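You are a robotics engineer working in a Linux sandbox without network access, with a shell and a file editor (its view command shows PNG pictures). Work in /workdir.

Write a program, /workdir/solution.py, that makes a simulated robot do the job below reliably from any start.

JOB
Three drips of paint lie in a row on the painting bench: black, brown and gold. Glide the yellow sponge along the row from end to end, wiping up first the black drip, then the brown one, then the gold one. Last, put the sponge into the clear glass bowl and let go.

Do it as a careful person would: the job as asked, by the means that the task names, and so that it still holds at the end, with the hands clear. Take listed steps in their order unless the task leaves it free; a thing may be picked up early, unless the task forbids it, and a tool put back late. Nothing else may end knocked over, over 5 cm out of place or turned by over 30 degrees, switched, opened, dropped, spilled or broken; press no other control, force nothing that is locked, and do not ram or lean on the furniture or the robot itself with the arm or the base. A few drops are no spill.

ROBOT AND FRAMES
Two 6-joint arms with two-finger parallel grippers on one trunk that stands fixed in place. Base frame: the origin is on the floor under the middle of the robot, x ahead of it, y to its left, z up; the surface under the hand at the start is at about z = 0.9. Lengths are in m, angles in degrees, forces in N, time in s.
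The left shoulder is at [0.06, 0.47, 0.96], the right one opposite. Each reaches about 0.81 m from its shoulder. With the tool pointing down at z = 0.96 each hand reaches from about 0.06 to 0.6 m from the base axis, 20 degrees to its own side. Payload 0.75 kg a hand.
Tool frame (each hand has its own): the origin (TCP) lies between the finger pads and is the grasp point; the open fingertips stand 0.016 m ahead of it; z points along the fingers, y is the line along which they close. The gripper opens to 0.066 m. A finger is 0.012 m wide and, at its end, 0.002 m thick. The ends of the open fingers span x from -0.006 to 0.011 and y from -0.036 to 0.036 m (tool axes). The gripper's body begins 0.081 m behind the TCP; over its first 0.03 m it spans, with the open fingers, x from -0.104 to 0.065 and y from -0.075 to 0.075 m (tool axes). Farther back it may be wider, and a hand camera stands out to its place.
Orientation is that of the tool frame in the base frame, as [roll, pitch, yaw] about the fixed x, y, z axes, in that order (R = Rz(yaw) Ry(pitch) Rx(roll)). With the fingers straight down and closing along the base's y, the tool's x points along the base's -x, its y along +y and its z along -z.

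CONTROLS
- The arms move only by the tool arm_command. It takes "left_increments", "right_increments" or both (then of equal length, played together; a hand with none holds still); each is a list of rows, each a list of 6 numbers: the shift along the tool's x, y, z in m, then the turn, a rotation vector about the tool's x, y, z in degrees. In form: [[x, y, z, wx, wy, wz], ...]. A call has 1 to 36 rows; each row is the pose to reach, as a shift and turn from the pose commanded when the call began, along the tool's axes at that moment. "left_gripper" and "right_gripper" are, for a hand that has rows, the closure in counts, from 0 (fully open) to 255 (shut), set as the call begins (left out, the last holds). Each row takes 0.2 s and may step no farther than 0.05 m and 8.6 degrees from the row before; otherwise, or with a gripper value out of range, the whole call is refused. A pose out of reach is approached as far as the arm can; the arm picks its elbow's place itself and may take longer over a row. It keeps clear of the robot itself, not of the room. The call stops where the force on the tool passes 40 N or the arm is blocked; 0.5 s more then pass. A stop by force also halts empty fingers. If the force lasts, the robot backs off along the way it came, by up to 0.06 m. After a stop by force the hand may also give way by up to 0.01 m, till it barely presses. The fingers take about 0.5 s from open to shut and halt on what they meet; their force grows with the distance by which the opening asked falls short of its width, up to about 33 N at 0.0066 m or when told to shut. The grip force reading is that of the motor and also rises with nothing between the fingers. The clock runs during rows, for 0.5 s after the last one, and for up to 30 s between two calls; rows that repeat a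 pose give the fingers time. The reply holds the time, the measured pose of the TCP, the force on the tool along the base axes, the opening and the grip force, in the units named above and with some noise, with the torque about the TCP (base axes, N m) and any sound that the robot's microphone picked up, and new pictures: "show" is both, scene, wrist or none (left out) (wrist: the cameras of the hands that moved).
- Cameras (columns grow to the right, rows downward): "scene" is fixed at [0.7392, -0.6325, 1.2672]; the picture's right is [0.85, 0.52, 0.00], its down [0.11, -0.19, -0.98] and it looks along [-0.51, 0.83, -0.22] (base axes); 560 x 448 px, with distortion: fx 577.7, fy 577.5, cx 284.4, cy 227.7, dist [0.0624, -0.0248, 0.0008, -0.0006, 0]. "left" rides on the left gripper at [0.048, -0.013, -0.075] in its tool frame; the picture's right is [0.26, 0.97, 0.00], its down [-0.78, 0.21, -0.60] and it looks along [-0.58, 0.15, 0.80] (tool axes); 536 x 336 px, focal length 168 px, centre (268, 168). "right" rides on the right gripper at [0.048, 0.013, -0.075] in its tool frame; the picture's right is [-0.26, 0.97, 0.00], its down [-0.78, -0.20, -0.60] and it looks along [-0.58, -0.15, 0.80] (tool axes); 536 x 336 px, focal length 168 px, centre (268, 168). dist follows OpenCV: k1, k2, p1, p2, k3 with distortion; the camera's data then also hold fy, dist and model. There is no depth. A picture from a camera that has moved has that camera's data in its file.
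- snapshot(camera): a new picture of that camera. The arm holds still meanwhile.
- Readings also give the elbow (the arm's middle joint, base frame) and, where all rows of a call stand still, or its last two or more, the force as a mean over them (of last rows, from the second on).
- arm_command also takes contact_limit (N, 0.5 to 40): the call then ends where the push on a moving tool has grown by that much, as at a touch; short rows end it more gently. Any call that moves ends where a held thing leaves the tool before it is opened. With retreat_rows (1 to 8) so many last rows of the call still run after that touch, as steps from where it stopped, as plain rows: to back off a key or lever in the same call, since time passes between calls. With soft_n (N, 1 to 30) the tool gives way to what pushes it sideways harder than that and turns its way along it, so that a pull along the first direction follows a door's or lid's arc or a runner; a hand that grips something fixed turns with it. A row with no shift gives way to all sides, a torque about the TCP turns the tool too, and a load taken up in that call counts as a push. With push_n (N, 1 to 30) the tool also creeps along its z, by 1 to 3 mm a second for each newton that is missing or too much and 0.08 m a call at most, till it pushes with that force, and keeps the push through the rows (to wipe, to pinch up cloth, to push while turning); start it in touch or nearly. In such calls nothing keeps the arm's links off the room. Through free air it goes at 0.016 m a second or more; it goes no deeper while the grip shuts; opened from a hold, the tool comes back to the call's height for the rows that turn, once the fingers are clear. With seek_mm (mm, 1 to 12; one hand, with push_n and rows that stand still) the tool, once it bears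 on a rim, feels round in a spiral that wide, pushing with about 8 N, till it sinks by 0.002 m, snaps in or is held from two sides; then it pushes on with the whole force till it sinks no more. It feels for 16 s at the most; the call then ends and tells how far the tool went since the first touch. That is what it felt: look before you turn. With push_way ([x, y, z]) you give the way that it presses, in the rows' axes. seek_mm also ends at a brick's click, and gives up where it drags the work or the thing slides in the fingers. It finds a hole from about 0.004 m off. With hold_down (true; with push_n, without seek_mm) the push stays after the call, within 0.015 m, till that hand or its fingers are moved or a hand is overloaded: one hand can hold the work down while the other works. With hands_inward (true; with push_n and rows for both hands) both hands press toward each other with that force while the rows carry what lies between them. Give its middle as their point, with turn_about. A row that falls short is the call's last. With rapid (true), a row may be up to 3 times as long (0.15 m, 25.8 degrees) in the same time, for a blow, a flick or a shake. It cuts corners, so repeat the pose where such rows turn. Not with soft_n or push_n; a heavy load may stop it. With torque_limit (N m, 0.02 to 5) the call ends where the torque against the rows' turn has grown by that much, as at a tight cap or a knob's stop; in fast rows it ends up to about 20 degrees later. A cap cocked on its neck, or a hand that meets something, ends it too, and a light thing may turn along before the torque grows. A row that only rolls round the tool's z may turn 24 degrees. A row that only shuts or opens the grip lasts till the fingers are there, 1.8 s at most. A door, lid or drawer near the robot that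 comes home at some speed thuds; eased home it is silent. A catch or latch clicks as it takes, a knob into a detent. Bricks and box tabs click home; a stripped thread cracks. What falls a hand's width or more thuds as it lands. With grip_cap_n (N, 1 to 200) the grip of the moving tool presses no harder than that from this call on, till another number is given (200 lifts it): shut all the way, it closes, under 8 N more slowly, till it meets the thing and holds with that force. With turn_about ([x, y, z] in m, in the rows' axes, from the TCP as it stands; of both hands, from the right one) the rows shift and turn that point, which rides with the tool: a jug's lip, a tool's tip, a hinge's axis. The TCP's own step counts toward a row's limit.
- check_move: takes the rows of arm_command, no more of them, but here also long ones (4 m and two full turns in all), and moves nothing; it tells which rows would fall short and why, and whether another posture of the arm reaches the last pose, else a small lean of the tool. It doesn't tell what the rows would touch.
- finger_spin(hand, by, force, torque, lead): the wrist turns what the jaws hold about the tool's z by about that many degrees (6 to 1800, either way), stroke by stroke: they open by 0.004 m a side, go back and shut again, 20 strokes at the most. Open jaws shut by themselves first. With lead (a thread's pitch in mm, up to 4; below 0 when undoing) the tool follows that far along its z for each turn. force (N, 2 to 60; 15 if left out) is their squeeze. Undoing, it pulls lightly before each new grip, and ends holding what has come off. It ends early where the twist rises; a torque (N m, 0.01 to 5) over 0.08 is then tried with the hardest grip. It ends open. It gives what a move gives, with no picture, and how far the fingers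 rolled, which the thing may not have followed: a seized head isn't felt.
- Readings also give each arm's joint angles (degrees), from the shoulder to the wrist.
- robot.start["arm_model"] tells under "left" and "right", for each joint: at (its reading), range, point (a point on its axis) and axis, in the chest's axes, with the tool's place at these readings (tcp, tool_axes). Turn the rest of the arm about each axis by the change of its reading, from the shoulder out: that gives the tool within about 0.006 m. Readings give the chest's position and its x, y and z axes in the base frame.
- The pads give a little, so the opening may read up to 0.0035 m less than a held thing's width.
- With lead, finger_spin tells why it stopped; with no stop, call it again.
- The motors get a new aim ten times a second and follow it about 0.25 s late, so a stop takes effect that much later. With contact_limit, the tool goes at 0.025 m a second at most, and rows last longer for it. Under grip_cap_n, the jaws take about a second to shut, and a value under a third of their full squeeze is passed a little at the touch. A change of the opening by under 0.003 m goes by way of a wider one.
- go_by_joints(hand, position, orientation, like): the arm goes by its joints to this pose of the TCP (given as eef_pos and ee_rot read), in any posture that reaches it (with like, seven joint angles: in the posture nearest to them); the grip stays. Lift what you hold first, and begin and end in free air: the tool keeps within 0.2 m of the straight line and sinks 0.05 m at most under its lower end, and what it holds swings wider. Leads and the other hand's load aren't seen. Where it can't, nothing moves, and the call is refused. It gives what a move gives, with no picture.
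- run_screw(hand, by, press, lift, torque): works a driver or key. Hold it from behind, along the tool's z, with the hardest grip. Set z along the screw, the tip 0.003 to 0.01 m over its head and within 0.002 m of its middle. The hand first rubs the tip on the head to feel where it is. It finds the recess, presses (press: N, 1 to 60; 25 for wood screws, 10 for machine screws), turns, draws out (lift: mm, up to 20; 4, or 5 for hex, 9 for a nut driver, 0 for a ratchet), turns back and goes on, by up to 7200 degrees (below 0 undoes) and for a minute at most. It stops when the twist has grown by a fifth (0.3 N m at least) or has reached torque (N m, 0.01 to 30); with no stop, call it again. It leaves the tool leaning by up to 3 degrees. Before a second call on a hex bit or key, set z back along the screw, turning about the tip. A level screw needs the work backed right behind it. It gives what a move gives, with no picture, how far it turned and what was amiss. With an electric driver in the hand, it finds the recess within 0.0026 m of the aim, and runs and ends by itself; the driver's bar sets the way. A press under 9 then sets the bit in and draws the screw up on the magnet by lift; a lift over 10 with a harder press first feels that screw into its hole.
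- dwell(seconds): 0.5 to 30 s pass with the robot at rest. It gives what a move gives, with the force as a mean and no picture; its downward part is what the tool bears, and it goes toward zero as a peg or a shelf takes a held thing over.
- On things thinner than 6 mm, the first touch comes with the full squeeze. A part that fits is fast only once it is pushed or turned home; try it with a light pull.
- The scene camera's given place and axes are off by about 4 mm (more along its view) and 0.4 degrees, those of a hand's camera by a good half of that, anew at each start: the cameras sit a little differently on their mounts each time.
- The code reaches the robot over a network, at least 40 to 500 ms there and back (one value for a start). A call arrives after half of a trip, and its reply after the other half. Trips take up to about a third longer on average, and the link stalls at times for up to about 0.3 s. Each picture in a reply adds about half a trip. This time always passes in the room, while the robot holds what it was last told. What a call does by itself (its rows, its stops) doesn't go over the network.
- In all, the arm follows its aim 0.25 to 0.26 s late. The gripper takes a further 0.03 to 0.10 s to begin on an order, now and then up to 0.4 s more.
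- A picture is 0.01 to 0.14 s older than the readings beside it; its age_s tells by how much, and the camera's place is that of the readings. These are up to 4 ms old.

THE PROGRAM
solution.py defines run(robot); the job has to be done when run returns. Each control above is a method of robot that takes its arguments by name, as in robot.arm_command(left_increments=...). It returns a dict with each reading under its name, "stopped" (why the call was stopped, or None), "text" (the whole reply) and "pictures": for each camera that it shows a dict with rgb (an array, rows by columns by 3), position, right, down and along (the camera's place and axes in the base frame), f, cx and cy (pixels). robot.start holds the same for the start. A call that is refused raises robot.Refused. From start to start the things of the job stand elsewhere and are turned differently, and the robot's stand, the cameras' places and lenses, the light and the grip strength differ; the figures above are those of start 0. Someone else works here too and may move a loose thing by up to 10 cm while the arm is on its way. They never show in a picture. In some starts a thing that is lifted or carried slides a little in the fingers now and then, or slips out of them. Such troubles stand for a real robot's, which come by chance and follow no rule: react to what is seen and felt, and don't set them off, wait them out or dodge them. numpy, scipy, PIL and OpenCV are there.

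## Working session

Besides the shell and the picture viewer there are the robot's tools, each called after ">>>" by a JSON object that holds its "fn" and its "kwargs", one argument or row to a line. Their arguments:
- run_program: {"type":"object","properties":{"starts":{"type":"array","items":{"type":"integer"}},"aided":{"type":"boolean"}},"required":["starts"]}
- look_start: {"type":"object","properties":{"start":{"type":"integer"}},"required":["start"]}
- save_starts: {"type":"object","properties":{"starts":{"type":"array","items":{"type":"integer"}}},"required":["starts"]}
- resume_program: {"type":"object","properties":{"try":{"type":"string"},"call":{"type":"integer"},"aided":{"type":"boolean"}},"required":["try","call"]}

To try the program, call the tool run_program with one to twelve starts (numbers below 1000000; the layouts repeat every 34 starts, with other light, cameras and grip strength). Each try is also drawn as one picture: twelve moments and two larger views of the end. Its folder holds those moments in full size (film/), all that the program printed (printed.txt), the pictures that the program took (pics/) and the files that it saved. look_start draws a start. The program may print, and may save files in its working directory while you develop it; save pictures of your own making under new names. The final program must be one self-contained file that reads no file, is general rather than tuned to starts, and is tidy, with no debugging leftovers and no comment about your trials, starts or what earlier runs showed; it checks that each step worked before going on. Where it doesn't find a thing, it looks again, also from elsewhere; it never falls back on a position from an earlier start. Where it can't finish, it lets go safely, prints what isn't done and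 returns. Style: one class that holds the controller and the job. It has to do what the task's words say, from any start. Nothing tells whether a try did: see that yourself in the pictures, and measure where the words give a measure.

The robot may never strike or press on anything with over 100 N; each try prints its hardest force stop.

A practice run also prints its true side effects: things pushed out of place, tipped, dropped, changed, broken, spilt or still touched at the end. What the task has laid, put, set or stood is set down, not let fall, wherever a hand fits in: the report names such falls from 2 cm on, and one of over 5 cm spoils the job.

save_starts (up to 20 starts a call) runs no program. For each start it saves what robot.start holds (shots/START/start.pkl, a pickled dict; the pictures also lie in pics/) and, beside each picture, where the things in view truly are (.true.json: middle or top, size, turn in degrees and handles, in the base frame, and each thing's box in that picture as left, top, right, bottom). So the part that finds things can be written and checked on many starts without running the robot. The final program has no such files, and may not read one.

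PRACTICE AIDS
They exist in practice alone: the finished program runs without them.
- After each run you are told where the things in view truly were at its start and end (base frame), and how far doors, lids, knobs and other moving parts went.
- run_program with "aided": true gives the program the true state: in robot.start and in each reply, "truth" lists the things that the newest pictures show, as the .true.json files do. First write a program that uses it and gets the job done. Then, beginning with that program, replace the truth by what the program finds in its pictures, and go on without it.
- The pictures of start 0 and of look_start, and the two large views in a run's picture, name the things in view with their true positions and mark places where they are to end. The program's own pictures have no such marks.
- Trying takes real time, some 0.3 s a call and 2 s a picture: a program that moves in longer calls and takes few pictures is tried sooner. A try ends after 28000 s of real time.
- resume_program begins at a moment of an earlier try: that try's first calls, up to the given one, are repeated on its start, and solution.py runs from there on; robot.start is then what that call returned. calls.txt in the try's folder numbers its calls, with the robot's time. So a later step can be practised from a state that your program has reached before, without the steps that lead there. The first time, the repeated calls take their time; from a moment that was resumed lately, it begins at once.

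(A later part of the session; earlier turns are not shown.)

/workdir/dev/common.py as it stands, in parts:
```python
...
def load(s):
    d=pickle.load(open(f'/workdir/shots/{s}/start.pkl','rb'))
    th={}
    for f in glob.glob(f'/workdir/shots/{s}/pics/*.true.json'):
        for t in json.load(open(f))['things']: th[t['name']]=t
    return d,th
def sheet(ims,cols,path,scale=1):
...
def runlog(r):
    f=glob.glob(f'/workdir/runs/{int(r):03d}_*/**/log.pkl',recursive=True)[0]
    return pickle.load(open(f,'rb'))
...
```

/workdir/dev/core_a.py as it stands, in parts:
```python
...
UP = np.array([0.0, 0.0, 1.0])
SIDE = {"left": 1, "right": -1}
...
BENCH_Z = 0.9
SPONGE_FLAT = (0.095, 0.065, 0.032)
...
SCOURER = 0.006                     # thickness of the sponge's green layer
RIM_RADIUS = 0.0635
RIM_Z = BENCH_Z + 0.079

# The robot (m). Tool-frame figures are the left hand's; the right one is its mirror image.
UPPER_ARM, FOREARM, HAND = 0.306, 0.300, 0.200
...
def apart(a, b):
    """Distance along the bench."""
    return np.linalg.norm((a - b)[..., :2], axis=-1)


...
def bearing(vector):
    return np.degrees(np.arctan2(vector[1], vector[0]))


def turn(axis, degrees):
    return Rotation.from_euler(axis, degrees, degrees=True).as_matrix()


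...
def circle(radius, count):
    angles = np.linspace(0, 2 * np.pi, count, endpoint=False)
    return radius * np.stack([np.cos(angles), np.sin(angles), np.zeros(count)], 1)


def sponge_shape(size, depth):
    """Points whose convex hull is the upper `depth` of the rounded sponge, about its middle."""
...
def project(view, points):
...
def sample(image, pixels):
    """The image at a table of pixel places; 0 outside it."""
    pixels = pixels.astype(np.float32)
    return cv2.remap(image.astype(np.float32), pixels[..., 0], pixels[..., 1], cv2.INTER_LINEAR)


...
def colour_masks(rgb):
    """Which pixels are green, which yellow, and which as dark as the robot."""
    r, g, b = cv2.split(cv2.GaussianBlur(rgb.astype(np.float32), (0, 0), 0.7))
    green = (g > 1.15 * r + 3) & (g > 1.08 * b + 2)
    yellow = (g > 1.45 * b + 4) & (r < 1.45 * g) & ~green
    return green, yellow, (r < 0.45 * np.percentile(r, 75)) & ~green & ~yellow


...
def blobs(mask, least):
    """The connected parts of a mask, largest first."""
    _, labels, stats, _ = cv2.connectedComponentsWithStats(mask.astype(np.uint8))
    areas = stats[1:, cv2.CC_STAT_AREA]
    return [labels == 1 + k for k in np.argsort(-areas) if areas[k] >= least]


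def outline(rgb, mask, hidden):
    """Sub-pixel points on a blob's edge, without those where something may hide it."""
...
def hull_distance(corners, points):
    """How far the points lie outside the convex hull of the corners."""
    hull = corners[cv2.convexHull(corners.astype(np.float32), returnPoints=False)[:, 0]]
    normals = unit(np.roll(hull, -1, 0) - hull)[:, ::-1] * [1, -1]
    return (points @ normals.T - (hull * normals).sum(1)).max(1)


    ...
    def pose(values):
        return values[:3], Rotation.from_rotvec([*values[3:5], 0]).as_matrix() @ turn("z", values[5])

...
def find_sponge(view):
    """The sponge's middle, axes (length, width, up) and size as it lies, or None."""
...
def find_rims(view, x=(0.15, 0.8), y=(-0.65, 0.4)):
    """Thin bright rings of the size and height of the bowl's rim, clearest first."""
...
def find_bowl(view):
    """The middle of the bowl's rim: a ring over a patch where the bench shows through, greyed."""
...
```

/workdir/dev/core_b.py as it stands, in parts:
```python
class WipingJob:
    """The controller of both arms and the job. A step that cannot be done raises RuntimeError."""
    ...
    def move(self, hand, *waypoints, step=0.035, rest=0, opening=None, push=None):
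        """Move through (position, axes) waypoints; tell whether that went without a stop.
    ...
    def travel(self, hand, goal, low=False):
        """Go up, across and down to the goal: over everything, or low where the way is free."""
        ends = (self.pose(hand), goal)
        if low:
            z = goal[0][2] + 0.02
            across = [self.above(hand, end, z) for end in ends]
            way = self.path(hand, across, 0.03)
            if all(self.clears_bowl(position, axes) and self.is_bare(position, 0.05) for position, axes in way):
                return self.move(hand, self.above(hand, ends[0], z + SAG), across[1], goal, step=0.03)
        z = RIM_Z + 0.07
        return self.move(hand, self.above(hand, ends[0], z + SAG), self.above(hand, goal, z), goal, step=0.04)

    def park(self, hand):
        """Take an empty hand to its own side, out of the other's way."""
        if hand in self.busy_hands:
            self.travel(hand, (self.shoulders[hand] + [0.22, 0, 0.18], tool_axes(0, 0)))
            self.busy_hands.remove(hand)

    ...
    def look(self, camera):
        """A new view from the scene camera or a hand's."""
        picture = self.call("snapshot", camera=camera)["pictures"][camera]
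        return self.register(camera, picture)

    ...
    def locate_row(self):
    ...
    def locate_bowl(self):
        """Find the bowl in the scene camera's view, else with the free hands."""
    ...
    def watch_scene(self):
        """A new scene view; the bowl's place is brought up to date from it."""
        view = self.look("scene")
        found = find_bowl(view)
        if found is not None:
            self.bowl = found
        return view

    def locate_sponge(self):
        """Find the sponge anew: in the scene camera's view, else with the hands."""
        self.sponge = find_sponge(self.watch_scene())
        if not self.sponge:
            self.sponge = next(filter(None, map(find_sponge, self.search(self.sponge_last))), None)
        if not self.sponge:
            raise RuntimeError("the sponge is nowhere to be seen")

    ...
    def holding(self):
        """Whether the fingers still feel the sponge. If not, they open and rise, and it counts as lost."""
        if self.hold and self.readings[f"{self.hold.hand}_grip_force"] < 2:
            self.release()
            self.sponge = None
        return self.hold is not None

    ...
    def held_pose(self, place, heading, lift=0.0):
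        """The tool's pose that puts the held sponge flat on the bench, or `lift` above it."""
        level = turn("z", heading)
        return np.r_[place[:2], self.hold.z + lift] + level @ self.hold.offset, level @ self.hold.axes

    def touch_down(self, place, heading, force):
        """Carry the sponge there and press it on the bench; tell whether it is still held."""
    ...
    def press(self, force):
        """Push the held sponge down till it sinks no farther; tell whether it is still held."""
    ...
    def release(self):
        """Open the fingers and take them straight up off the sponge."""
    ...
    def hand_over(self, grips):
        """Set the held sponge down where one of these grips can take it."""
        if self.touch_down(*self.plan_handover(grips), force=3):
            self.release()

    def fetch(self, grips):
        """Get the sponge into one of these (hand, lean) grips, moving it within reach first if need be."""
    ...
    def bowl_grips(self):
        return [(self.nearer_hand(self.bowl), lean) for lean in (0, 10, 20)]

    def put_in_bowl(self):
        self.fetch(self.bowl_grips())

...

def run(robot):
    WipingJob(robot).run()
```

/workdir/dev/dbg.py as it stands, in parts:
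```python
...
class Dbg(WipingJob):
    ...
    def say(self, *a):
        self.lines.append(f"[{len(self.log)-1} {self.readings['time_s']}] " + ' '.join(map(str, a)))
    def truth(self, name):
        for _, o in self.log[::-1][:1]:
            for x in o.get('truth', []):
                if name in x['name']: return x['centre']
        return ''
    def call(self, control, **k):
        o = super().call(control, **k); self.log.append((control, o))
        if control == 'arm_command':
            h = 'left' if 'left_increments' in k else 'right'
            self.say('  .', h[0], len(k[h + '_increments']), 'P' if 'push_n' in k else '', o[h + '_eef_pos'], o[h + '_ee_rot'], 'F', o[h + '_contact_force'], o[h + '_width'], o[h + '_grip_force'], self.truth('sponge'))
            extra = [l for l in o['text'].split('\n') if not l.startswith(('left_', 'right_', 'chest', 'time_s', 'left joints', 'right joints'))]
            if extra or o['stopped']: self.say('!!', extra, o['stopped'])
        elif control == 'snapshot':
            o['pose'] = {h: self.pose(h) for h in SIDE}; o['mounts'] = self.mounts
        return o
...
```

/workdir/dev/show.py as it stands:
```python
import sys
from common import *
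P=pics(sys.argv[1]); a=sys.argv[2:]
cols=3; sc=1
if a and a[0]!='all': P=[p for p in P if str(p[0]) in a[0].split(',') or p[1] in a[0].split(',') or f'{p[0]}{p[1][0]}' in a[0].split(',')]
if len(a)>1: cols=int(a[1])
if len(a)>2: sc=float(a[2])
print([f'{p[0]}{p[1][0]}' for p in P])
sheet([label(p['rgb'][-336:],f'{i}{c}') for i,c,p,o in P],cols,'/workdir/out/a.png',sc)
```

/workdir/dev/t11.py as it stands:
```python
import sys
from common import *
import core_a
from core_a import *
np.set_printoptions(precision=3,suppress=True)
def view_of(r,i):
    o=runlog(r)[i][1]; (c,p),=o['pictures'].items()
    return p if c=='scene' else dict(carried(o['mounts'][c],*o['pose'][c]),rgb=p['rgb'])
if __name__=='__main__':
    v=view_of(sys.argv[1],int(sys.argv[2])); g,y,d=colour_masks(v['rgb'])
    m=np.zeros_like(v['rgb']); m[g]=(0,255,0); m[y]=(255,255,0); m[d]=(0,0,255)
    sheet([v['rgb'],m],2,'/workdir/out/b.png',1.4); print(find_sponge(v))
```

View /workdir/runs/015_start0/film.png

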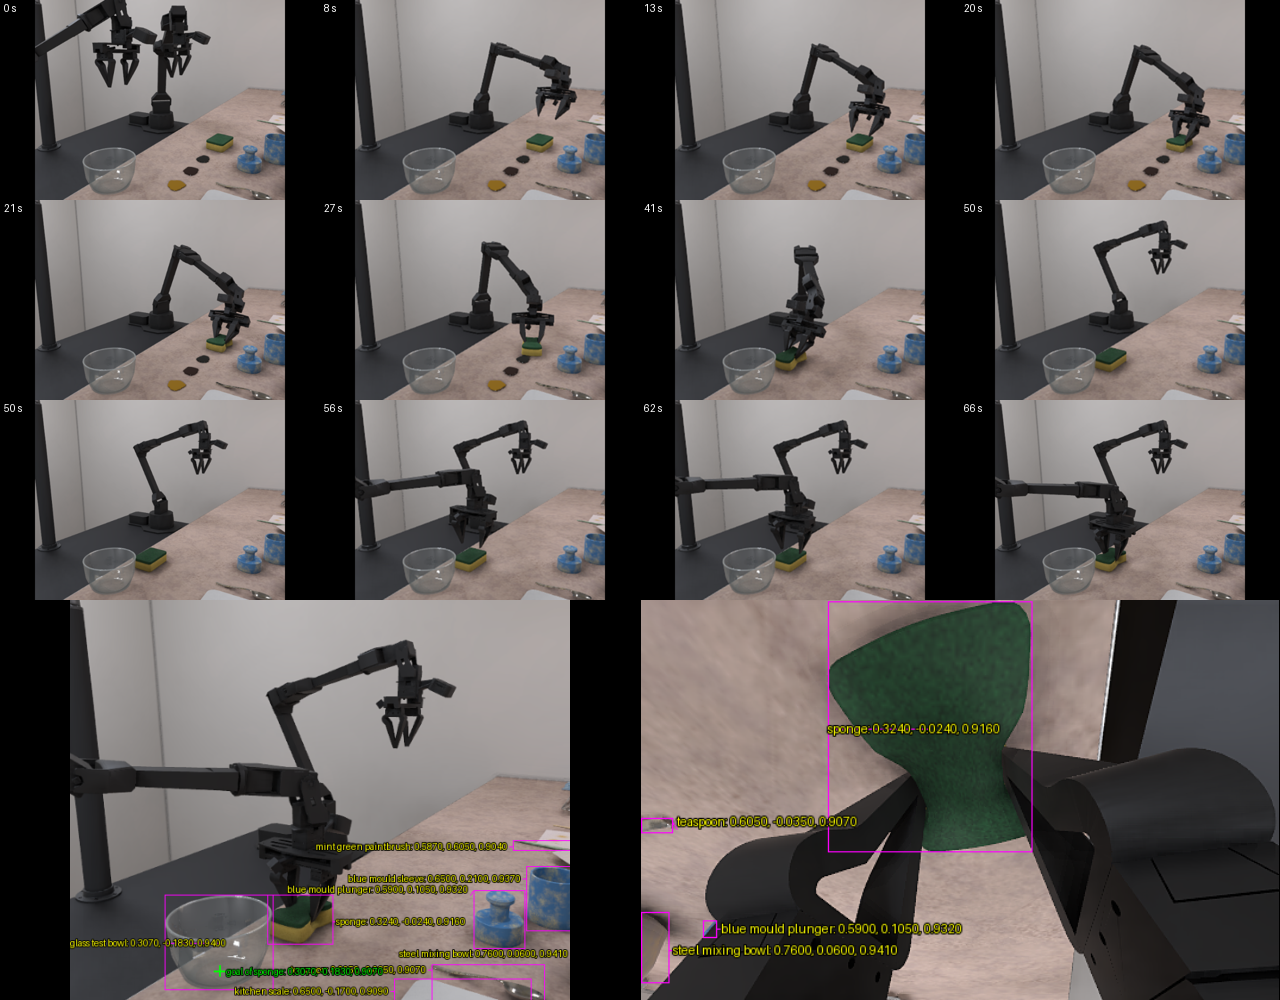

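```bash
cd /workdir/dev && python3 - <<'E'
from common import *
L=runlog(15)
for i in [1,35,37,38,39,41,42,44,45,46,47,48]:
    o=L[i][1]; print(i,o['right_eef_pos'],o['right_joint angles'],o['right_contact_force'],o['right_wrist_torque'])
for i in [23,24,25,26]:
    o=L[i][1]; print(i,o['left_eef_pos'],o['left_joint angles'],o['left_contact_force'],o['left_wrist_torque'])
m=L[0][1]['arm_model']['right']; print(m['range'])
E
sed -n 35,39p ../runs/015_start0/calls.txt | cut -c1-300
```

```text
1 [0.2818, -0.473, 1.1368] [-1.6, -23.5, 0.0, 98.5, 0.9, 105.9, -1.3] [10.1, 0.0, 9.5] [-0.09, 0.38, -0.05]
35 [0.3256, -0.016, 1.0058] [59.9, 37.6, 0.0, 44.0, -0.7, 98.6, -26.4] [2.7, 1.7, 6.0] [-0.28, 0.28, -0.04]
37 [0.3223, -0.0133, 0.9749] [59.8, 37.6, 0.0, 49.8, 0.9, 93.5, -28.0] [11.0, 22.2, 4.3] [-0.33, 0.09, 0.0]
38 [0.3215, -0.0144, 0.9772] [59.6, 36.1, 0.0, 52.1, 1.4, 91.6, -28.1] [14.1, 24.3, 3.9] [-0.37, 0.09, -0.04]
39 [0.3221, -0.0142, 0.9742] [59.5, 35.2, 0.0, 54.1, 1.4, 89.5, -28.1] [13.6, 24.1, 3.6] [-0.34, 0.13, 0.03]
41 [0.3232, -0.0155, 0.9711] [59.5, 35.0, 0.0, 55.1, 1.2, 88.7, -27.8] [11.8, 20.9, 4.5] [-0.25, 0.24, 0.02]
42 [0.323, -0.0156, 0.9645] [59.5, 35.0, 0.0, 56.4, 1.2, 87.4, -27.8] [10.2, 17.3, 4.1] [-0.29, 0.2, 0.04]
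44 [0.3225, -0.0155, 0.9563] [59.5, 35.0, 0.0, 57.9, 1.1, 85.8, -27.8] [10.3, 16.5, 3.9] [-0.28, 0.28, 0.05]
45 [0.3222, -0.0155, 0.9569] [59.6, 35.0, 0.0, 57.9, 1.2, 86.0, -27.8] [-7.7, -13.4, -5.3] [0.31, -0.16, -0.02]
46 [0.3231, -0.0141, 0.9547] [59.6, 35.0, 0.0, 58.3, 1.2, 85.0, -27.7] [-0.4, -3.5, 4.0] [-0.18, 0.06, -0.02]
47 [0.322, -0.0151, 0.94] [59.6, 35.9, 0.0, 59.5, 1.3, 84.0, -27.7] [2.1, 2.5, 6.2] [-0.38, 0.08, -0.01]
48 [0.3222, -0.0146, 0.931] [59.6, 36.3, 0.0, 60.6, 1.3, 82.5, -27.7] [1.4, 2.2, 5.8] [-0.38, 0.11, 0.02]
23 [0.4476, 0.179, 0.9306] [25.1, 12.6, 0.0, 112.1, 61.0, 34.5, -89.1] [2.6, -0.1, 9.5] [0.01, 0.31, -0.31]
24 [0.4479, 0.1508, 0.9265] [29.4, 14.8, 0.0, 109.2, 58.3, 31.0, -83.2] [-10.2, 10.5, 6.5] [-0.06, 0.34, -0.28]
25 [0.4513, -0.1136, 0.9246] [53.3, 49.0, 0.0, 50.5, 17.4, 36.2, -24.8] [-13.4, 24.1, 6.7] [-0.23, -0.19, 0.12]
26 [0.4495, -0.1145, 0.924] [53.3, 49.1, 0.0, 50.5, 18.1, 36.3, -25.5] [14.1, -12.1, 13.5] [0.09, -0.29, 0.08]
[[-175.0, 175.0], [-104.0, 70.0], [0.0, 0.0], [2.0, 178.0], [-175.0, 175.0], [-105.0, 126.0], [-175.0, 175.0]]
35 54.4 s arm_command
36 54.5 s snapshot
37 55.6 s arm_command
38 56.5 s arm_command
39 57.3 s arm_command
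```

```bash
cd /workdir/dev && python3 - <<'E'
s=open('dbg.py').read()
s=s.replace("""def run(robot):
    j = Dbg(robot)""","""class Replay:
    def __init__(self, robot, folder, n):
        self.real = robot; self.Refused = robot.Refused
        self.old = pickle.load(open(f'/workdir/runs/{folder}/log.pkl', 'rb'))[:n + 1]; self.start = self.old.pop(0)[1]
    def __getattr__(self, name):
        def f(**k):
            if not self.old: return getattr(self.real, name)(**k)
            n, o = self.old.pop(0); assert n == name, (n, name); return o
        return f
def run(robot):
    j = Dbg(Replay(robot, *REPLAY) if 'REPLAY' in globals() else robot)""")
open('dbg.py','w').write(s)
E
cat > e7.py <<'E'
REPLAY=('015_start0',50)
def EXP(j):
    j.run()
    h='right'; b=np.array([0.307,-0.183,RIM_Z]); hd=bearing(b-j.shoulders[h]); side=turn('z',hd)[:,1]
    j.travel(h,j.held_pose(b+0.11*side,hd,0.115)); j.look(h); j.look('scene')
    j.move(h,j.held_pose(b+0.06*side,hd,0.115)); j.look(h)
    j.move(h,j.held_pose(b,hd,0.115)); j.look(h)
    j.move(h,j.held_pose(b,hd,0.1)); j.move(h,j.held_pose(b,hd,0.09)); j.look(h); j.look('scene')
    for l in (0.08,0.07,0.06): j.move(h,j.held_pose(b,hd,l))
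    j.look(h)
    j.press(2); j.look(h); j.look('scene')
    j.press(4); j.look(h); j.look('scene')
    j.release(); j.look(h); j.look('scene')
    j.park(h); j.look('scene')
E
cat core_a.py core_b.py dbg.py e7.py > ../solution.py
```

```text
(no output)
```

>>> {"fn": "resume_program", "kwargs": {
  "try": "015_start0",
  "call": 50,
  "aided": true
}}

```text
start 0: the program ran to its end; ended at 101 s after 33 calls; force stops 0; side effects: none; picture: runs/016_start0/film.png
truly, at the start (base frame, m): sponge middle [0.462, 0.218, 0.916]; glass test bowl middle [0.307, -0.183, 0.94], turned 100.0 degrees; blue mould plunger middle [0.59, 0.105, 0.932], turned -90.0 degrees; blue mould sleeve middle [0.65, 0.21, 0.937], turned -90.0 degrees; teaspoon middle [0.605, -0.035, 0.907], turned -6.0 degrees
truly, at the end (base frame, m): sponge middle [0.308, -0.178, 0.938]; glass test bowl middle [0.312, -0.18, 0.94], turned 98.0 degrees; mint green paintbrush middle [0.587, 0.605, 0.904], turned -12.0 degrees; shower steamer middle [0.63, -0.525, 0.921], turned -90.0 degrees; shower steamer middle [0.63, -0.6, 0.921], turned -90.0 degrees; pink weighing bowl middle [0.65, -0.355, 0.926], turned -90.0 degrees
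truly, parts that move: dial turns from 0 (shut) to 355 (open) degrees: 0 at the start, 0 to 0 on the way, 0 at the end
```

```bash
cd /workdir/dev; awk -F'[][ ]' '$2>50' ../runs/016_start0/trace.txt | cut -c1-150; python3 show.py 16 52,55,57,60,61,65,69,70,73,74,75,78,79,80,81,82,83 3 0.8
```

```text
[51 70.7]   . r 11  [0.2302, -0.102, 1.0311] [179.6, -0.9, -130.6] F [8.4, 16.7, 4.5] 0.0365 7.4 [0.227, -0.11, 1.014]
[54 72.3]   . r 2  [0.2659, -0.137, 1.0478] [178.7, 1.4, -130.8] F [8.3, 14.8, 4.6] 0.0365 7.4 [0.263, -0.145, 1.03]
[56 73.5]   . r 2  [0.3126, -0.1767, 1.047] [178.8, 1.3, -130.7] F [11.8, 13.2, 4.4] 0.0365 6.6 [0.309, -0.185, 1.03]
[58 74.6]   . r 1  [0.3134, -0.1772, 1.0342] [178.8, 1.5, -130.8] F [9.4, 9.1, 4.4] 0.0365 6.5 [0.31, -0.185, 1.016]
[59 75.5]   . r 1  [0.3132, -0.177, 1.0232] [179.3, 1.9, -130.8] F [7.6, 6.4, 4.4] 0.0365 6.9 [0.31, -0.185, 1.005]
[62 76.8]   . r 1  [0.3117, -0.1773, 1.0158] [179.4, 1.7, -130.8] F [3.0, 2.1, 6.0] 0.0365 6.8 [0.309, -0.185, 0.998]
[63 77.7]   . r 1  [0.3109, -0.1762, 1.0032] [179.0, 1.5, -130.8] F [-0.2, 2.2, 6.2] 0.0365 6.7 [0.308, -0.184, 0.986]
[64 78.5]   . r 1  [0.3127, -0.1762, 0.9905] [179.0, 1.5, -130.8] F [-0.1, 1.9, 5.9] 0.0365 7.5 [0.309, -0.184, 0.973]
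[66 80.6]   . r 6 P [0.3126, -0.1762, 0.984] [179.0, 1.2, -130.8] F [0.0, 0.7, 5.7] 0.0365 7.0 [0.309, -0.184, 0.966]
[67 82.6]   . r 6 P [0.313, -0.176, 0.978] [179.0, 1.3, -130.8] F [0.5, 0.2, 6.7] 0.0365 7.8 [0.31, -0.184, 0.96]
[68 84.4]   . r 6 P [0.3132, -0.1761, 0.9718] [179.0, 1.2, -130.8] F [-0.1, -0.2, 5.8] 0.0365 7.0 [0.31, -0.184, 0.954]
[69 86.3]   . r 6 P [0.3131, -0.176, 0.9669] [179.0, 1.3, -130.9] F [0.7, 1.0, 5.8] 0.0365 7.2 [0.31, -0.184, 0.949]
[70 88.1]   . r 6 P [0.313, -0.1762, 0.9621] [179.0, 1.2, -130.9] F [0.7, 1.4, 5.6] 0.0366 6.7 [0.31, -0.184, 0.945]
[70 88.1] press (2) -> True 
[73 90.4]   . r 6 P [0.3128, -0.1765, 0.9524] [179.0, 1.3, -130.9] F [1.0, 1.3, 6.4] 0.0366 6.4 [0.309, -0.184, 0.936]
[74 92.3]   . r 6 P [0.3136, -0.176, 0.9478] [179.0, 1.4, -130.9] F [0.5, 0.8, 7.8] 0.0366 6.7 [0.31, -0.184, 0.933]
[75 94.1]   . r 6 P [0.3129, -0.1767, 0.9444] [179.0, 1.3, -130.9] F [-1.0, -0.4, 6.8] 0.0366 7.1 [0.309, -0.184, 0.93]
[75 94.1] press (4) -> True 
[78 95.8]   . r 3  [0.3126, -0.1768, 0.9442] [179.1, 1.2, -130.9] F [-3.3, -3.6, -1.5] 0.0614 0.1 [0.309, -0.184, 0.937]
[79 97.7]   . r 6  [0.3135, -0.1766, 1.0061] [179.0, -0.9, -130.7] F [0.7, 1.2, -8.4] 0.066 0.0 [0.308, -0.178, 0.938]
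[79 97.7] release () -> None 
[82 101.0]   . r 11  [0.2795, -0.4745, 1.1402] [177.8, 0.2, 179.9] F [6.5, 1.2, -1.0] 0.066 0.0 [0.308, -0.178, 0.938]
['52r', '55r', '57r', '60r', '61s', '65r', '80r', '81s', '83s']
```

View /workdir/out/a.png

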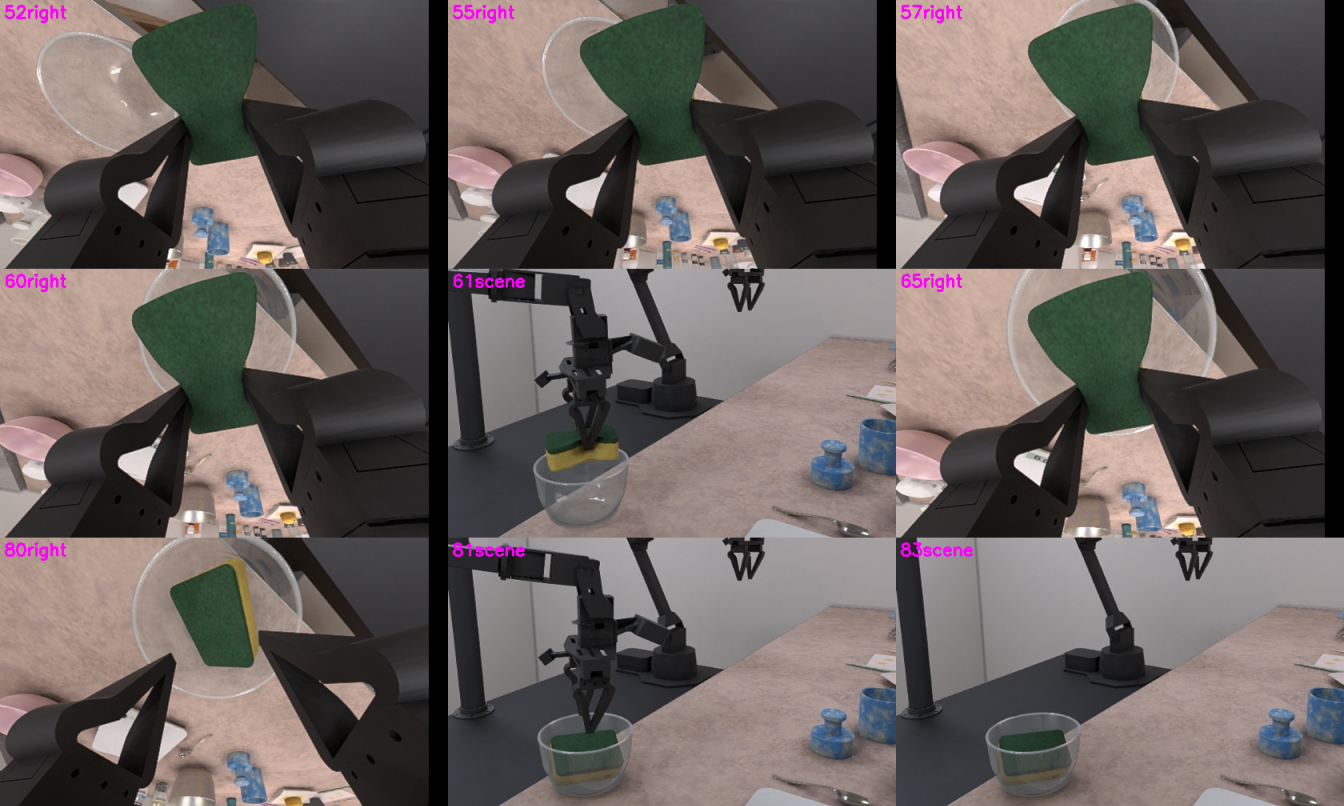

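```bash
cd /workdir/dev; cat > t14.py <<'E'
from t11 import *
import time
L=runlog(16)
for i in (52,55,57,60,65,71,76,80):
    v=view_of(16,i); t=time.time(); R=find_rims(v,(0.307-.14,.307+.14),(-.183-.14,-.183+.14))
    print(i,L[i][1]['pose']['right'][0],[(r.centre,round(float(r.support),2),round(float(r.clarity),2)) for r in R[:3]],round(time.time()-t,2))
print(find_sponge(view_of(16,80)),find_bowl(view_of(16,80)),find_bowl(view_of(16,83)),find_bowl(view_of(16,81)),find_bowl(view_of(16,53)),find_sponge(view_of(16,83)))
E
python3 t14.py; python3 t11.py 16 83
```

```text
52 [ 0.23  -0.102  1.031] [(array([ 0.301, -0.184,  0.976]), 0.55, 0.97), (array([ 0.348, -0.229,  0.97 ]), 0.1, 0.12), (array([ 0.313, -0.218,  0.987]), 0.09, 0.12)] 0.12
55 [ 0.266 -0.137  1.048] [(array([ 0.301, -0.181,  0.978]), 0.46, 1.0), (array([ 0.365, -0.284,  0.984]), 0.12, 0.19), (array([ 0.369, -0.306,  0.957]), 0.11, 0.18)] 0.09
57 [ 0.313 -0.177  1.047] [(array([ 0.303, -0.18 ,  0.982]), 0.34, 0.99), (array([ 0.403, -0.281,  0.967]), 0.15, 0.16), (array([ 0.379, -0.289,  0.967]), 0.08, 0.1)] 0.15
60 [ 0.313 -0.177  1.023] [(array([ 0.303, -0.181,  0.982]), 0.35, 0.98), (array([ 0.411, -0.023,  0.96 ]), 0.12, 0.21), (array([ 0.368, -0.286,  0.987]), 0.09, 0.16)] 0.09
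65 [ 0.313 -0.176  0.991] [(array([ 0.304, -0.181,  0.982]), 0.42, 0.96), (array([ 0.381, -0.292,  0.966]), 0.11, 0.2), (array([ 0.392, -0.311,  0.976]), 0.09, 0.24)] 0.09
71 [ 0.313 -0.176  0.962] [(array([ 0.303, -0.182,  0.981]), 0.41, 0.95), (array([ 0.39 , -0.136,  0.976]), 0.13, 0.22), (array([ 0.375, -0.162,  0.974]), 0.13, 0.28)] 0.09
76 [ 0.313 -0.177  0.944] [(array([ 0.304, -0.18 ,  0.981]), 0.26, 0.72), (array([ 0.429, -0.126,  0.977]), 0.19, 0.34), (array([ 0.414, -0.093,  0.975]), 0.16, 0.21)] 0.09
80 [ 0.314 -0.177  1.006] [(array([ 0.309, -0.178,  0.981]), 0.67, 0.99), (array([ 0.37 , -0.301,  0.986]), 0.07, 0.15), (array([ 0.398, -0.302,  0.968]), 0.07, 0.14)] 0.09
namespace(centre=array([ 0.305, -0.175,  0.937]), axes=array([[ 0.58 , -0.696,  0.423],
       [ 0.812,  0.535, -0.232],
       [-0.065,  0.478,  0.876]]), size=(0.095, 0.065, 0.032), error=np.float64(0.1463762504192485)) None None None [ 0.302 -0.172  0.979] None
None
```

```bash
cd /workdir/dev; cat > t15.py <<'E'
from t11 import *
def held(v,pose,c0,A0,size=SPONGE_FLAT,free=False):
    g,y,d=colour_masks(v['rgb']); m=blobs(g,120)[0]
    e=outline(v['rgb'],m,d); e=e[hull_distance(e,e)>-1.0]
    def P(x): return c0+x[:3],Rotation.from_rotvec(x[3:6]).as_matrix()@A0
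    def mis(x):
        c,A=P(x if not free else np.zeros(6)); sh=sponge_shape(np.array(size)+([x[0],x[1],0] if free else 0),SCOURER)+(x[2]*UP if free else 0)
        return np.r_[hull_distance(project(v,c+sh@A.T),e),x/np.r_[[.003]*3,[.1]*3]]
    f=least_squares(mis,np.zeros(6),loss='soft_l1',x_scale=[.001]*3+[.02]*3); c,A=P(f.x)
    im=cv2.resize(v['rgb'],None,fx=2,fy=2)
    for p in e: cv2.circle(im,tuple(np.rint(p*2+.5).astype(int)),1,(255,0,0))
    cv2.polylines(im,[cv2.convexHull(np.rint(project(v,c0+sponge_shape(size,SCOURER)@A0.T)*2+.5).astype(np.int32))],True,(0,255,255))
    return f.x[:3]@A0 if not free else f.x[:3],np.degrees(f.x[3:]@A0),np.abs(f.fun).mean(),im
L=runlog(16); s=find_sponge(view_of(16,49)); p0,R0=L[49][1]['pose']['right']
for i in (52,57,65):
    p,R=L[i][1]['pose']['right']; c0=p+R@R0.T@(s.centre-p0); A0=R@R0.T@s.axes
    r=held(view_of(16,i),(p,R),c0,A0); print(r[:3]); print(held(view_of(16,i),(p,R),c0,A0,free=True)[:3])
sheet([r[3]],1,'/workdir/out/a.png')
E
python3 t15.py
```

```text
(array([-0.001, -0.001, -0.006]), array([ 3.385, -6.612,  2.344]), np.float64(0.5434091731554404))
(array([ 0.002, -0.004, -0.004]), array([0., 0., 0.]), np.float64(0.7603210516024436))
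(array([-0.   ,  0.   , -0.005]), array([ 0.583, -2.655, -0.667]), np.float64(1.0632512235479221))
(array([ 0.001, -0.001, -0.004]), array([0., 0., 0.]), np.float64(1.3985389333751466))
(array([-0.   ,  0.   , -0.005]), array([ 0.763, -2.67 , -0.636]), np.float64(1.0899599097083672))
(array([ 0.001, -0.003, -0.004]), array([0., 0., 0.]), np.float64(1.3249064867996831))
```

View /workdir/out/a.png

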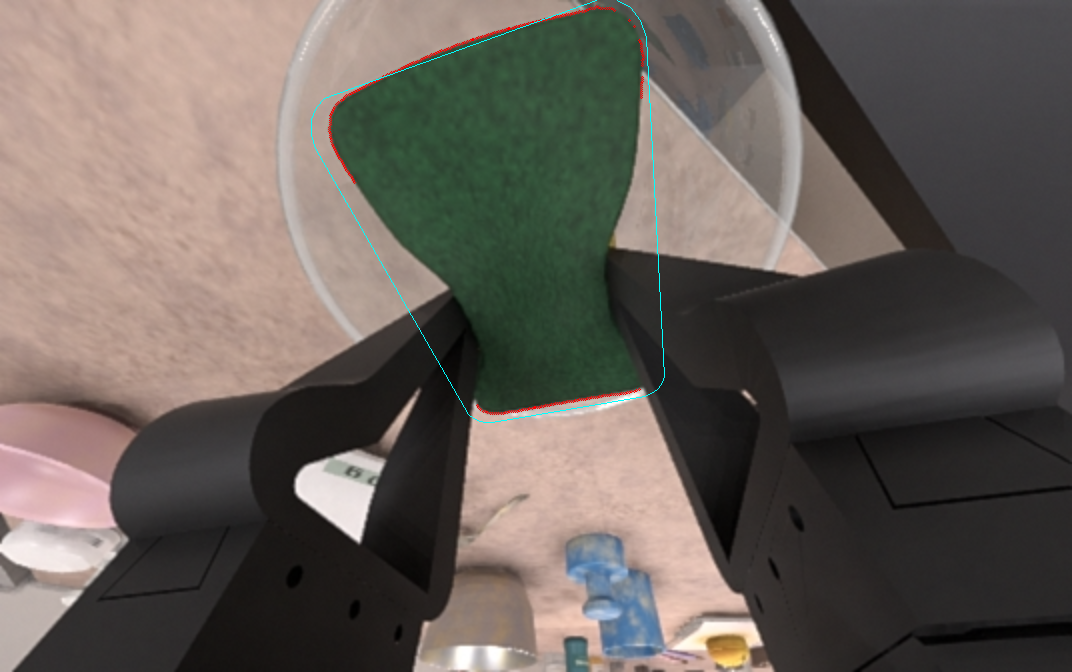

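```bash
cd /workdir/dev && python3 - <<'E'
s=open('core_b.py').read()
a=s.index("    def put_in_bowl(self):")
s=s[:a]+'''    def sight_rim(self, hand):
        """A view from a hand near the bowl, and the rim's middle as it shows there (or None)."""
        view = self.look(hand)
        x, y = self.bowl[:2]
        rims = find_rims(view, (x - 0.2, x + 0.2), (y - 0.2, y + 0.2))
        rims = [rim.centre for rim in rims if rim.support > 0.2 and rim.clarity > 0.7]
        rim = min(rims, key=lambda centre: apart(centre, self.bowl), default=None)
        return view, (rim if rim is not None and apart(rim, self.bowl) < 0.14 else None)

    def lower_into_bowl(self):
        """Carry the sponge over the bowl and lower it, by sight, till it is about to bear on the wall."""
        hand = self.hold.hand
        self.watch_scene()
        heading = bearing(self.bowl - self.shoulders[hand])

        def aim(height):
            """The pose with the sponge's underside so high over the rim's middle."""
            return self.held_pose(self.bowl, heading, self.bowl[2] + height + self.hold.size[2] / 2 - self.hold.z)

        self.travel(hand, aim(0.045))
        for heights in ((0.04,), (0.03, 0.02, 0.012), (0.004, -0.006, -0.018), (-0.032, -0.045, -SEAT_DEPTH)):
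            for _ in range(4):
                rim = self.sight_rim(hand)[1] if self.holding() else None
                if rim is None:
                    return False
                self.bowl = rim
                position = self.pose(hand)[0]
                goal, axes = aim(heights[0])
                if apart(position, goal) < (0.015 if heights[-1] > 0 else 0.004):
                    break
                self.move(hand, (np.r_[goal[:2], max(goal[2], position[2])], axes))
            else:
                return False
            if not all(self.move(hand, aim(height)) for height in heights):
                return False
        return self.holding()

    def sponge_in_bowl(self, hand):
        """Whether this hand, from above, sees the sponge within the rim."""
        view, rim = self.sight_rim(hand)
        if rim is None:
            return False
        green, yellow, dark = colour_masks(view["rgb"])
        inside = project(view, rim + np.array([circle(radius, 24) for radius in (0.01, 0.02, 0.03, 0.04)]))
        return sample(green | yellow, inside).sum() > 0.25 * sample(~dark, inside).sum()

    def put_in_bowl(self):
        for _ in range(5):
            if not self.hold:
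                self.fetch(self.bowl_grips())
            hand = self.hold.hand
            if self.lower_into_bowl():
                self.release()
            if self.holding():
                self.hand_over(self.bowl_grips())
            elif self.sponge_in_bowl(hand):
                self.park(hand)
                return
            self.park(hand)
            self.locate_bowl()
            self.locate_sponge()
        raise RuntimeError("the sponge did not go into the bowl")

    def survey(self):
        self.locate_row()
        self.bowl = find_bowl(self.first_view)
        if self.bowl is None:
            self.locate_bowl()
        self.sponge = find_sponge(self.first_view)
        self.sponge_last = self.sponge.centre if self.sponge else 2 * self.row[0] - self.row[2]

    def give_up(self):
        """Set a held sponge down and take the hands away."""
        if self.hold:
            position, axes = self.pose(self.hold.hand)
            if self.touch_down(position, bearing(axes[:, 1]) - 90, force=3):
                self.release()
        for hand in SIDE:
            self.park(hand)

    def run(self):
        undone = ["wiping up the drips", "putting the sponge into the bowl"]
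        try:
            self.survey()
            for step in (self.wipe_row, self.put_in_bowl):
                step()
                undone.pop(0)
        except (RuntimeError, self.robot.Refused) as trouble:
            print(f"Not done: {' and '.join(undone)} ({trouble}).")
            self.give_up()


def run(robot):
    WipingJob(robot).run()
'''
s=s.replace("z = RIM_Z + 0.07\n","z = RIM_Z + 0.085\n")
open('core_b.py','w').write(s)
s=open('core_a.py').read()
s=s.replace("RIM_Z = BENCH_Z + 0.079\n","RIM_Z = BENCH_Z + 0.079\nSEAT_DEPTH = 0.057                  # under the rim, where the bowl is as narrow as the sponge\n")
open('core_a.py','w').write(s)
s=open('dbg.py').read()
s=s.replace("""        for _, o in self.log[::-1][:1]:
            for x in o.get('truth', []):
                if name in x['name']: return x['centre']
        return ''""","""        for x in self.log[-1][1].get('truth', []):
            if name in x['name']: return x['centre']
        return ''""")
s=s.replace("""            extra = [l""","""            b = self.truth('glass')
            if b and b != getattr(self, 'tb', None): self.tb = b; self.say('TRUE BOWL', b)
            extra = [l""")
open('dbg.py','w').write(s)
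E
cat core_a.py core_b.py dbg.py > ../solution.py
```

```text
(no output)
```

>>> {"fn": "run_program", "kwargs": {
  "starts": [1,4,6,9,20,22,26,29],
  "aided": true
}}

```text
start 1: the program ran to its end; ended at 119 s after 95 calls; force stops 0; side effects: none; picture: runs/017_start1/film.png
truly, at the start (base frame, m): sponge middle [0.339, 0.24, 0.916]; glass test bowl middle [0.433, -0.32, 0.94], turned 168.0 degrees; kitchen scale tare button middle [0.564, -0.225, 0.919], slid to -0.0 (shut 0.0, open 0.002); blue mould plunger middle [0.59, 0.105, 0.932], turned -90.0 degrees
truly, at the end (base frame, m): sponge middle [0.478, -0.203, 0.916]; glass test bowl middle [0.433, -0.32, 0.94], turned 168.0 degrees; mint green paintbrush middle [0.587, 0.605, 0.904], turned -12.0 degrees; shower steamer middle [0.63, -0.525, 0.921], turned -90.0 degrees; kitchen scale tare button middle [0.564, -0.225, 0.919], slid to -0.0 (shut 0.0, open 0.002); shower steamer middle [0.63, -0.6, 0.921], turned -90.0 degrees; pink weighing bowl middle [0.65, -0.355, 0.926], turned -90.0 degrees
truly, parts that move: kitchen scale tare button slides from 0 (shut) to 2 (open) mm: -0 at the start, -0 to -0 on the way, -0 at the end; dial turns from 0 (shut) to 355 (open) degrees: 0 at the start, 0 to 0 on the way, 0 at the end
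Not done: putting the sponge into the bowl (neither hand can get at the sponge).

start 4: the program ran to its end; ended at 122 s after 95 calls; force stops 0; side effects: none; picture: runs/017_start4/film.png
truly, at the start (base frame, m): sponge middle [0.395, 0.254, 0.916]; glass test bowl middle [0.462, -0.312, 0.94], turned 117.0 degrees; kitchen scale tare button middle [0.614, -0.225, 0.919], slid to -0.0 (shut 0.0, open 0.002); blue mould plunger middle [0.64, 0.105, 0.932], turned -90.0 degrees
truly, at the end (base frame, m): sponge middle [0.464, -0.316, 0.936]; glass test bowl middle [0.462, -0.312, 0.94], turned 117.0 degrees; mint green paintbrush middle [0.637, 0.605, 0.904], turned -12.0 degrees
truly, parts that move: kitchen scale tare button slides from 0 (shut) to 2 (open) mm: -0 at the start, -0 to -0 on the way, -0 at the end; turntable plate turns from 0 (shut) to 360 (open) degrees: 0 at the start, 0 to 0 on the way, 0 at the end; dial turns from 0 (shut) to 355 (open) degrees: 0 at the start, 0 to 0 on the way, 0 at the end

start 6: the program ran to its end; ended at 362 s after 222 calls; force stops 0; side effects: none; picture: runs/017_start6/film.png
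truly, at the start (base frame, m): sponge middle [0.351, 0.188, 0.916]; glass test bowl middle [0.402, -0.381, 0.94], turned 150.0 degrees; kitchen scale tare button middle [0.564, -0.275, 0.919], slid to -0.0 (shut 0.0, open 0.002); mint green paintbrush middle [0.587, 0.555, 0.904], turned -12.0 degrees; kitchen scale middle [0.65, -0.22, 0.909], turned -90.0 degrees; teaspoon middle [0.605, -0.085, 0.907], turned -6.0 degrees
truly, at the end (base frame, m): sponge middle [0.4, -0.251, 0.916]; glass test bowl middle [0.402, -0.381, 0.94], turned 150.0 degrees; kitchen scale tare button middle [0.564, -0.275, 0.919], slid to -0.0 (shut 0.0, open 0.002); shower steamer middle [0.63, -0.575, 0.921], turned -90.0 degrees; pink weighing bowl middle [0.65, -0.405, 0.926], turned -90.0 degrees
truly, parts that move: kitchen scale tare button slides from 0 (shut) to 2 (open) mm: -0 at the start, -0 to -0 on the way, -0 at the end; dial turns from 0 (shut) to 355 (open) degrees: 0 at the start, 0 to 0 on the way, 0 at the end
Not done: putting the sponge into the bowl (the sponge did not go into the bowl).

start 9: the program ran to its end; ended at 59 s after 52 calls; force stops 0; side effects: none; picture: runs/017_start9/film.png
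truly, at the start (base frame, m): sponge middle [0.285, 0.113, 0.916]; glass test bowl middle [0.331, -0.284, 0.94], turned 150.0 degrees; kitchen scale tare button middle [0.564, -0.275, 0.919], slid to -0.0 (shut 0.0, open 0.002); mint green paintbrush middle [0.587, 0.555, 0.904], turned -12.0 degrees; teaspoon middle [0.605, -0.085, 0.907], turned -6.0 degrees; kitchen scale middle [0.65, -0.22, 0.909], turned -90.0 degrees; blue mould plunger middle [0.59, 0.055, 0.932], turned -90.0 degrees
truly, at the end (base frame, m): sponge middle [0.255, 0.095, 0.916]; glass test bowl middle [0.331, -0.284, 0.94], turned 150.0 degrees; kitchen scale tare button middle [0.564, -0.275, 0.919], slid to -0.0 (shut 0.0, open 0.002); shower steamer middle [0.63, -0.575, 0.921], turned -90.0 degrees; pink weighing bowl middle [0.65, -0.405, 0.926], turned -90.0 degrees; shower steamer middle [0.63, -0.65, 0.921], turned -90.0 degrees
truly, parts that move: kitchen scale tare button slides from 0 (shut) to 2 (open) mm: -0 at the start, -0 to -0 on the way, -0 at the end
Not done: wiping up the drips and putting the sponge into the bowl (the sponge could not be gripped).

start 20: the program ran to its end; ended at 61 s after 69 calls; force stops 0; side effects: none; picture: runs/017_start20/film.png
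truly, at the start (base frame, m): sponge middle [0.328, 0.255, 0.916]; glass test bowl middle [0.361, -0.345, 0.94], turned -142.0 degrees; kitchen scale tare button middle [0.564, -0.225, 0.919], slid to -0.0 (shut 0.0, open 0.002); mint green paintbrush middle [0.587, 0.605, 0.904], turned -12.0 degrees
truly, at the end (base frame, m): sponge middle [0.324, 0.265, 0.916]; glass test bowl middle [0.361, -0.345, 0.94], turned -142.0 degrees; shower steamer middle [0.63, -0.525, 0.921], turned -90.0 degrees; shower steamer middle [0.63, -0.6, 0.921], turned -90.0 degrees; kitchen scale tare button middle [0.564, -0.225, 0.919], slid to -0.0 (shut 0.0, open 0.002); pink weighing bowl middle [0.65, -0.355, 0.926], turned -90.0 degrees
truly, parts that move: kitchen scale tare button slides from 0 (shut) to 2 (open) mm: -0 at the start, -0 to -0 on the way, -0 at the end
Not done: wiping up the drips and putting the sponge into the bowl (the sponge could not be gripped).

start 22: the program ran to its end; ended at 54 s after 46 calls; force stops 0; side effects: sponge on the floor; picture: runs/017_start22/film.png
truly, at the start (base frame, m): sponge middle [0.329, 0.201, 0.916]; glass test bowl middle [0.353, -0.124, 0.94], turned -84.0 degrees; blue mould plunger middle [0.59, 0.205, 0.932], turned -90.0 degrees; shower steamer middle [0.63, -0.5, 0.921], turned -90.0 degrees; shower steamer middle [0.63, -0.425, 0.921], turned -90.0 degrees; teaspoon middle [0.605, 0.065, 0.907], turned -6.0 degrees; blue mould sleeve middle [0.65, 0.31, 0.937], turned -90.0 degrees
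truly, at the end (base frame, m): glass test bowl middle [0.353, -0.124, 0.94], turned -84.0 degrees; shower steamer middle [0.63, -0.5, 0.921], turned -90.0 degrees; shower steamer middle [0.63, -0.425, 0.921], turned -90.0 degrees; mint green paintbrush middle [0.587, 0.705, 0.904], turned -12.0 degrees
truly, parts that move: kitchen scale tare button slides from 0 (shut) to 2 (open) mm: -0 at the start, -0 to -0 on the way, -0 at the end; turntable plate turns from 0 (shut) to 360 (open) degrees: 0 at the start, 0 to 0 on the way, 0 at the end; dial turns from 0 (shut) to 355 (open) degrees: 0 at the start, 0 to 0 on the way, 0 at the end
Not done: wiping up the drips and putting the sponge into the bowl (the sponge is nowhere to be seen).

start 26: the program ran to its end; ended at 79 s after 61 calls; force stops 0; side effects: none; picture: runs/017_start26/film.png
truly, at the start (base frame, m): sponge middle [0.537, 0.265, 0.916]; glass test bowl middle [0.449, -0.395, 0.94], turned 83.0 degrees; mint green paintbrush middle [0.637, 0.555, 0.904], turned -12.0 degrees
truly, at the end (base frame, m): sponge middle [0.402, 0.119, 0.916]; glass test bowl middle [0.449, -0.395, 0.94], turned 83.0 degrees; mint green paintbrush middle [0.637, 0.555, 0.904], turned -12.0 degrees; kitchen scale tare button middle [0.614, -0.275, 0.919], slid to -0.0 (shut 0.0, open 0.002)
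truly, parts that move: kitchen scale tare button slides from 0 (shut) to 2 (open) mm: -0 at the start, -0 to -0 on the way, -0 at the end; turntable plate turns from 0 (shut) to 360 (open) degrees: 0 at the start, 0 to 0 on the way, 0 at the end; airbrush power button slides from 0 (shut) to 2 (open) mm: -0 at the start, -0 to -0 on the way, -0 at the end
Not done: wiping up the drips and putting the sponge into the bowl (the sponge could not be gripped).

start 29: the program ran to its end; ended at 127 s after 83 calls; force stops 0; side effects: sponge is still touched; sponge was dropped, not set down; picture: runs/017_start29/film.png
truly, at the start (base frame, m): sponge middle [0.331, 0.168, 0.916]; glass test bowl middle [0.304, -0.222, 0.94], turned 6.0 degrees; blue mould plunger middle [0.59, 0.105, 0.932], turned -90.0 degrees; kitchen scale tare button middle [0.564, -0.225, 0.919], slid to -0.0 (shut 0.0, open 0.002)
truly, at the end (base frame, m): glass test bowl middle [0.304, -0.222, 0.94], turned 6.0 degrees; mint green paintbrush middle [0.587, 0.605, 0.904], turned -12.0 degrees; shower steamer middle [0.63, -0.525, 0.921], turned -90.0 degrees; shower steamer middle [0.63, -0.6, 0.921], turned -90.0 degrees; pink weighing bowl middle [0.65, -0.355, 0.926], turned -90.0 degrees
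truly, parts that move: kitchen scale tare button slides from 0 (shut) to 2 (open) mm: -0 at the start, -0 to -0 on the way, -0 at the end; dial turns from 0 (shut) to 355 (open) degrees: 0 at the start, 0 to 0 on the way, 0 at the end; turntable plate turns from 0 (shut) to 360 (open) degrees: 0 at the start, 0 to 0 on the way, 0 at the end
Not done: putting the sponge into the bowl (the sponge is nowhere to be seen).
```

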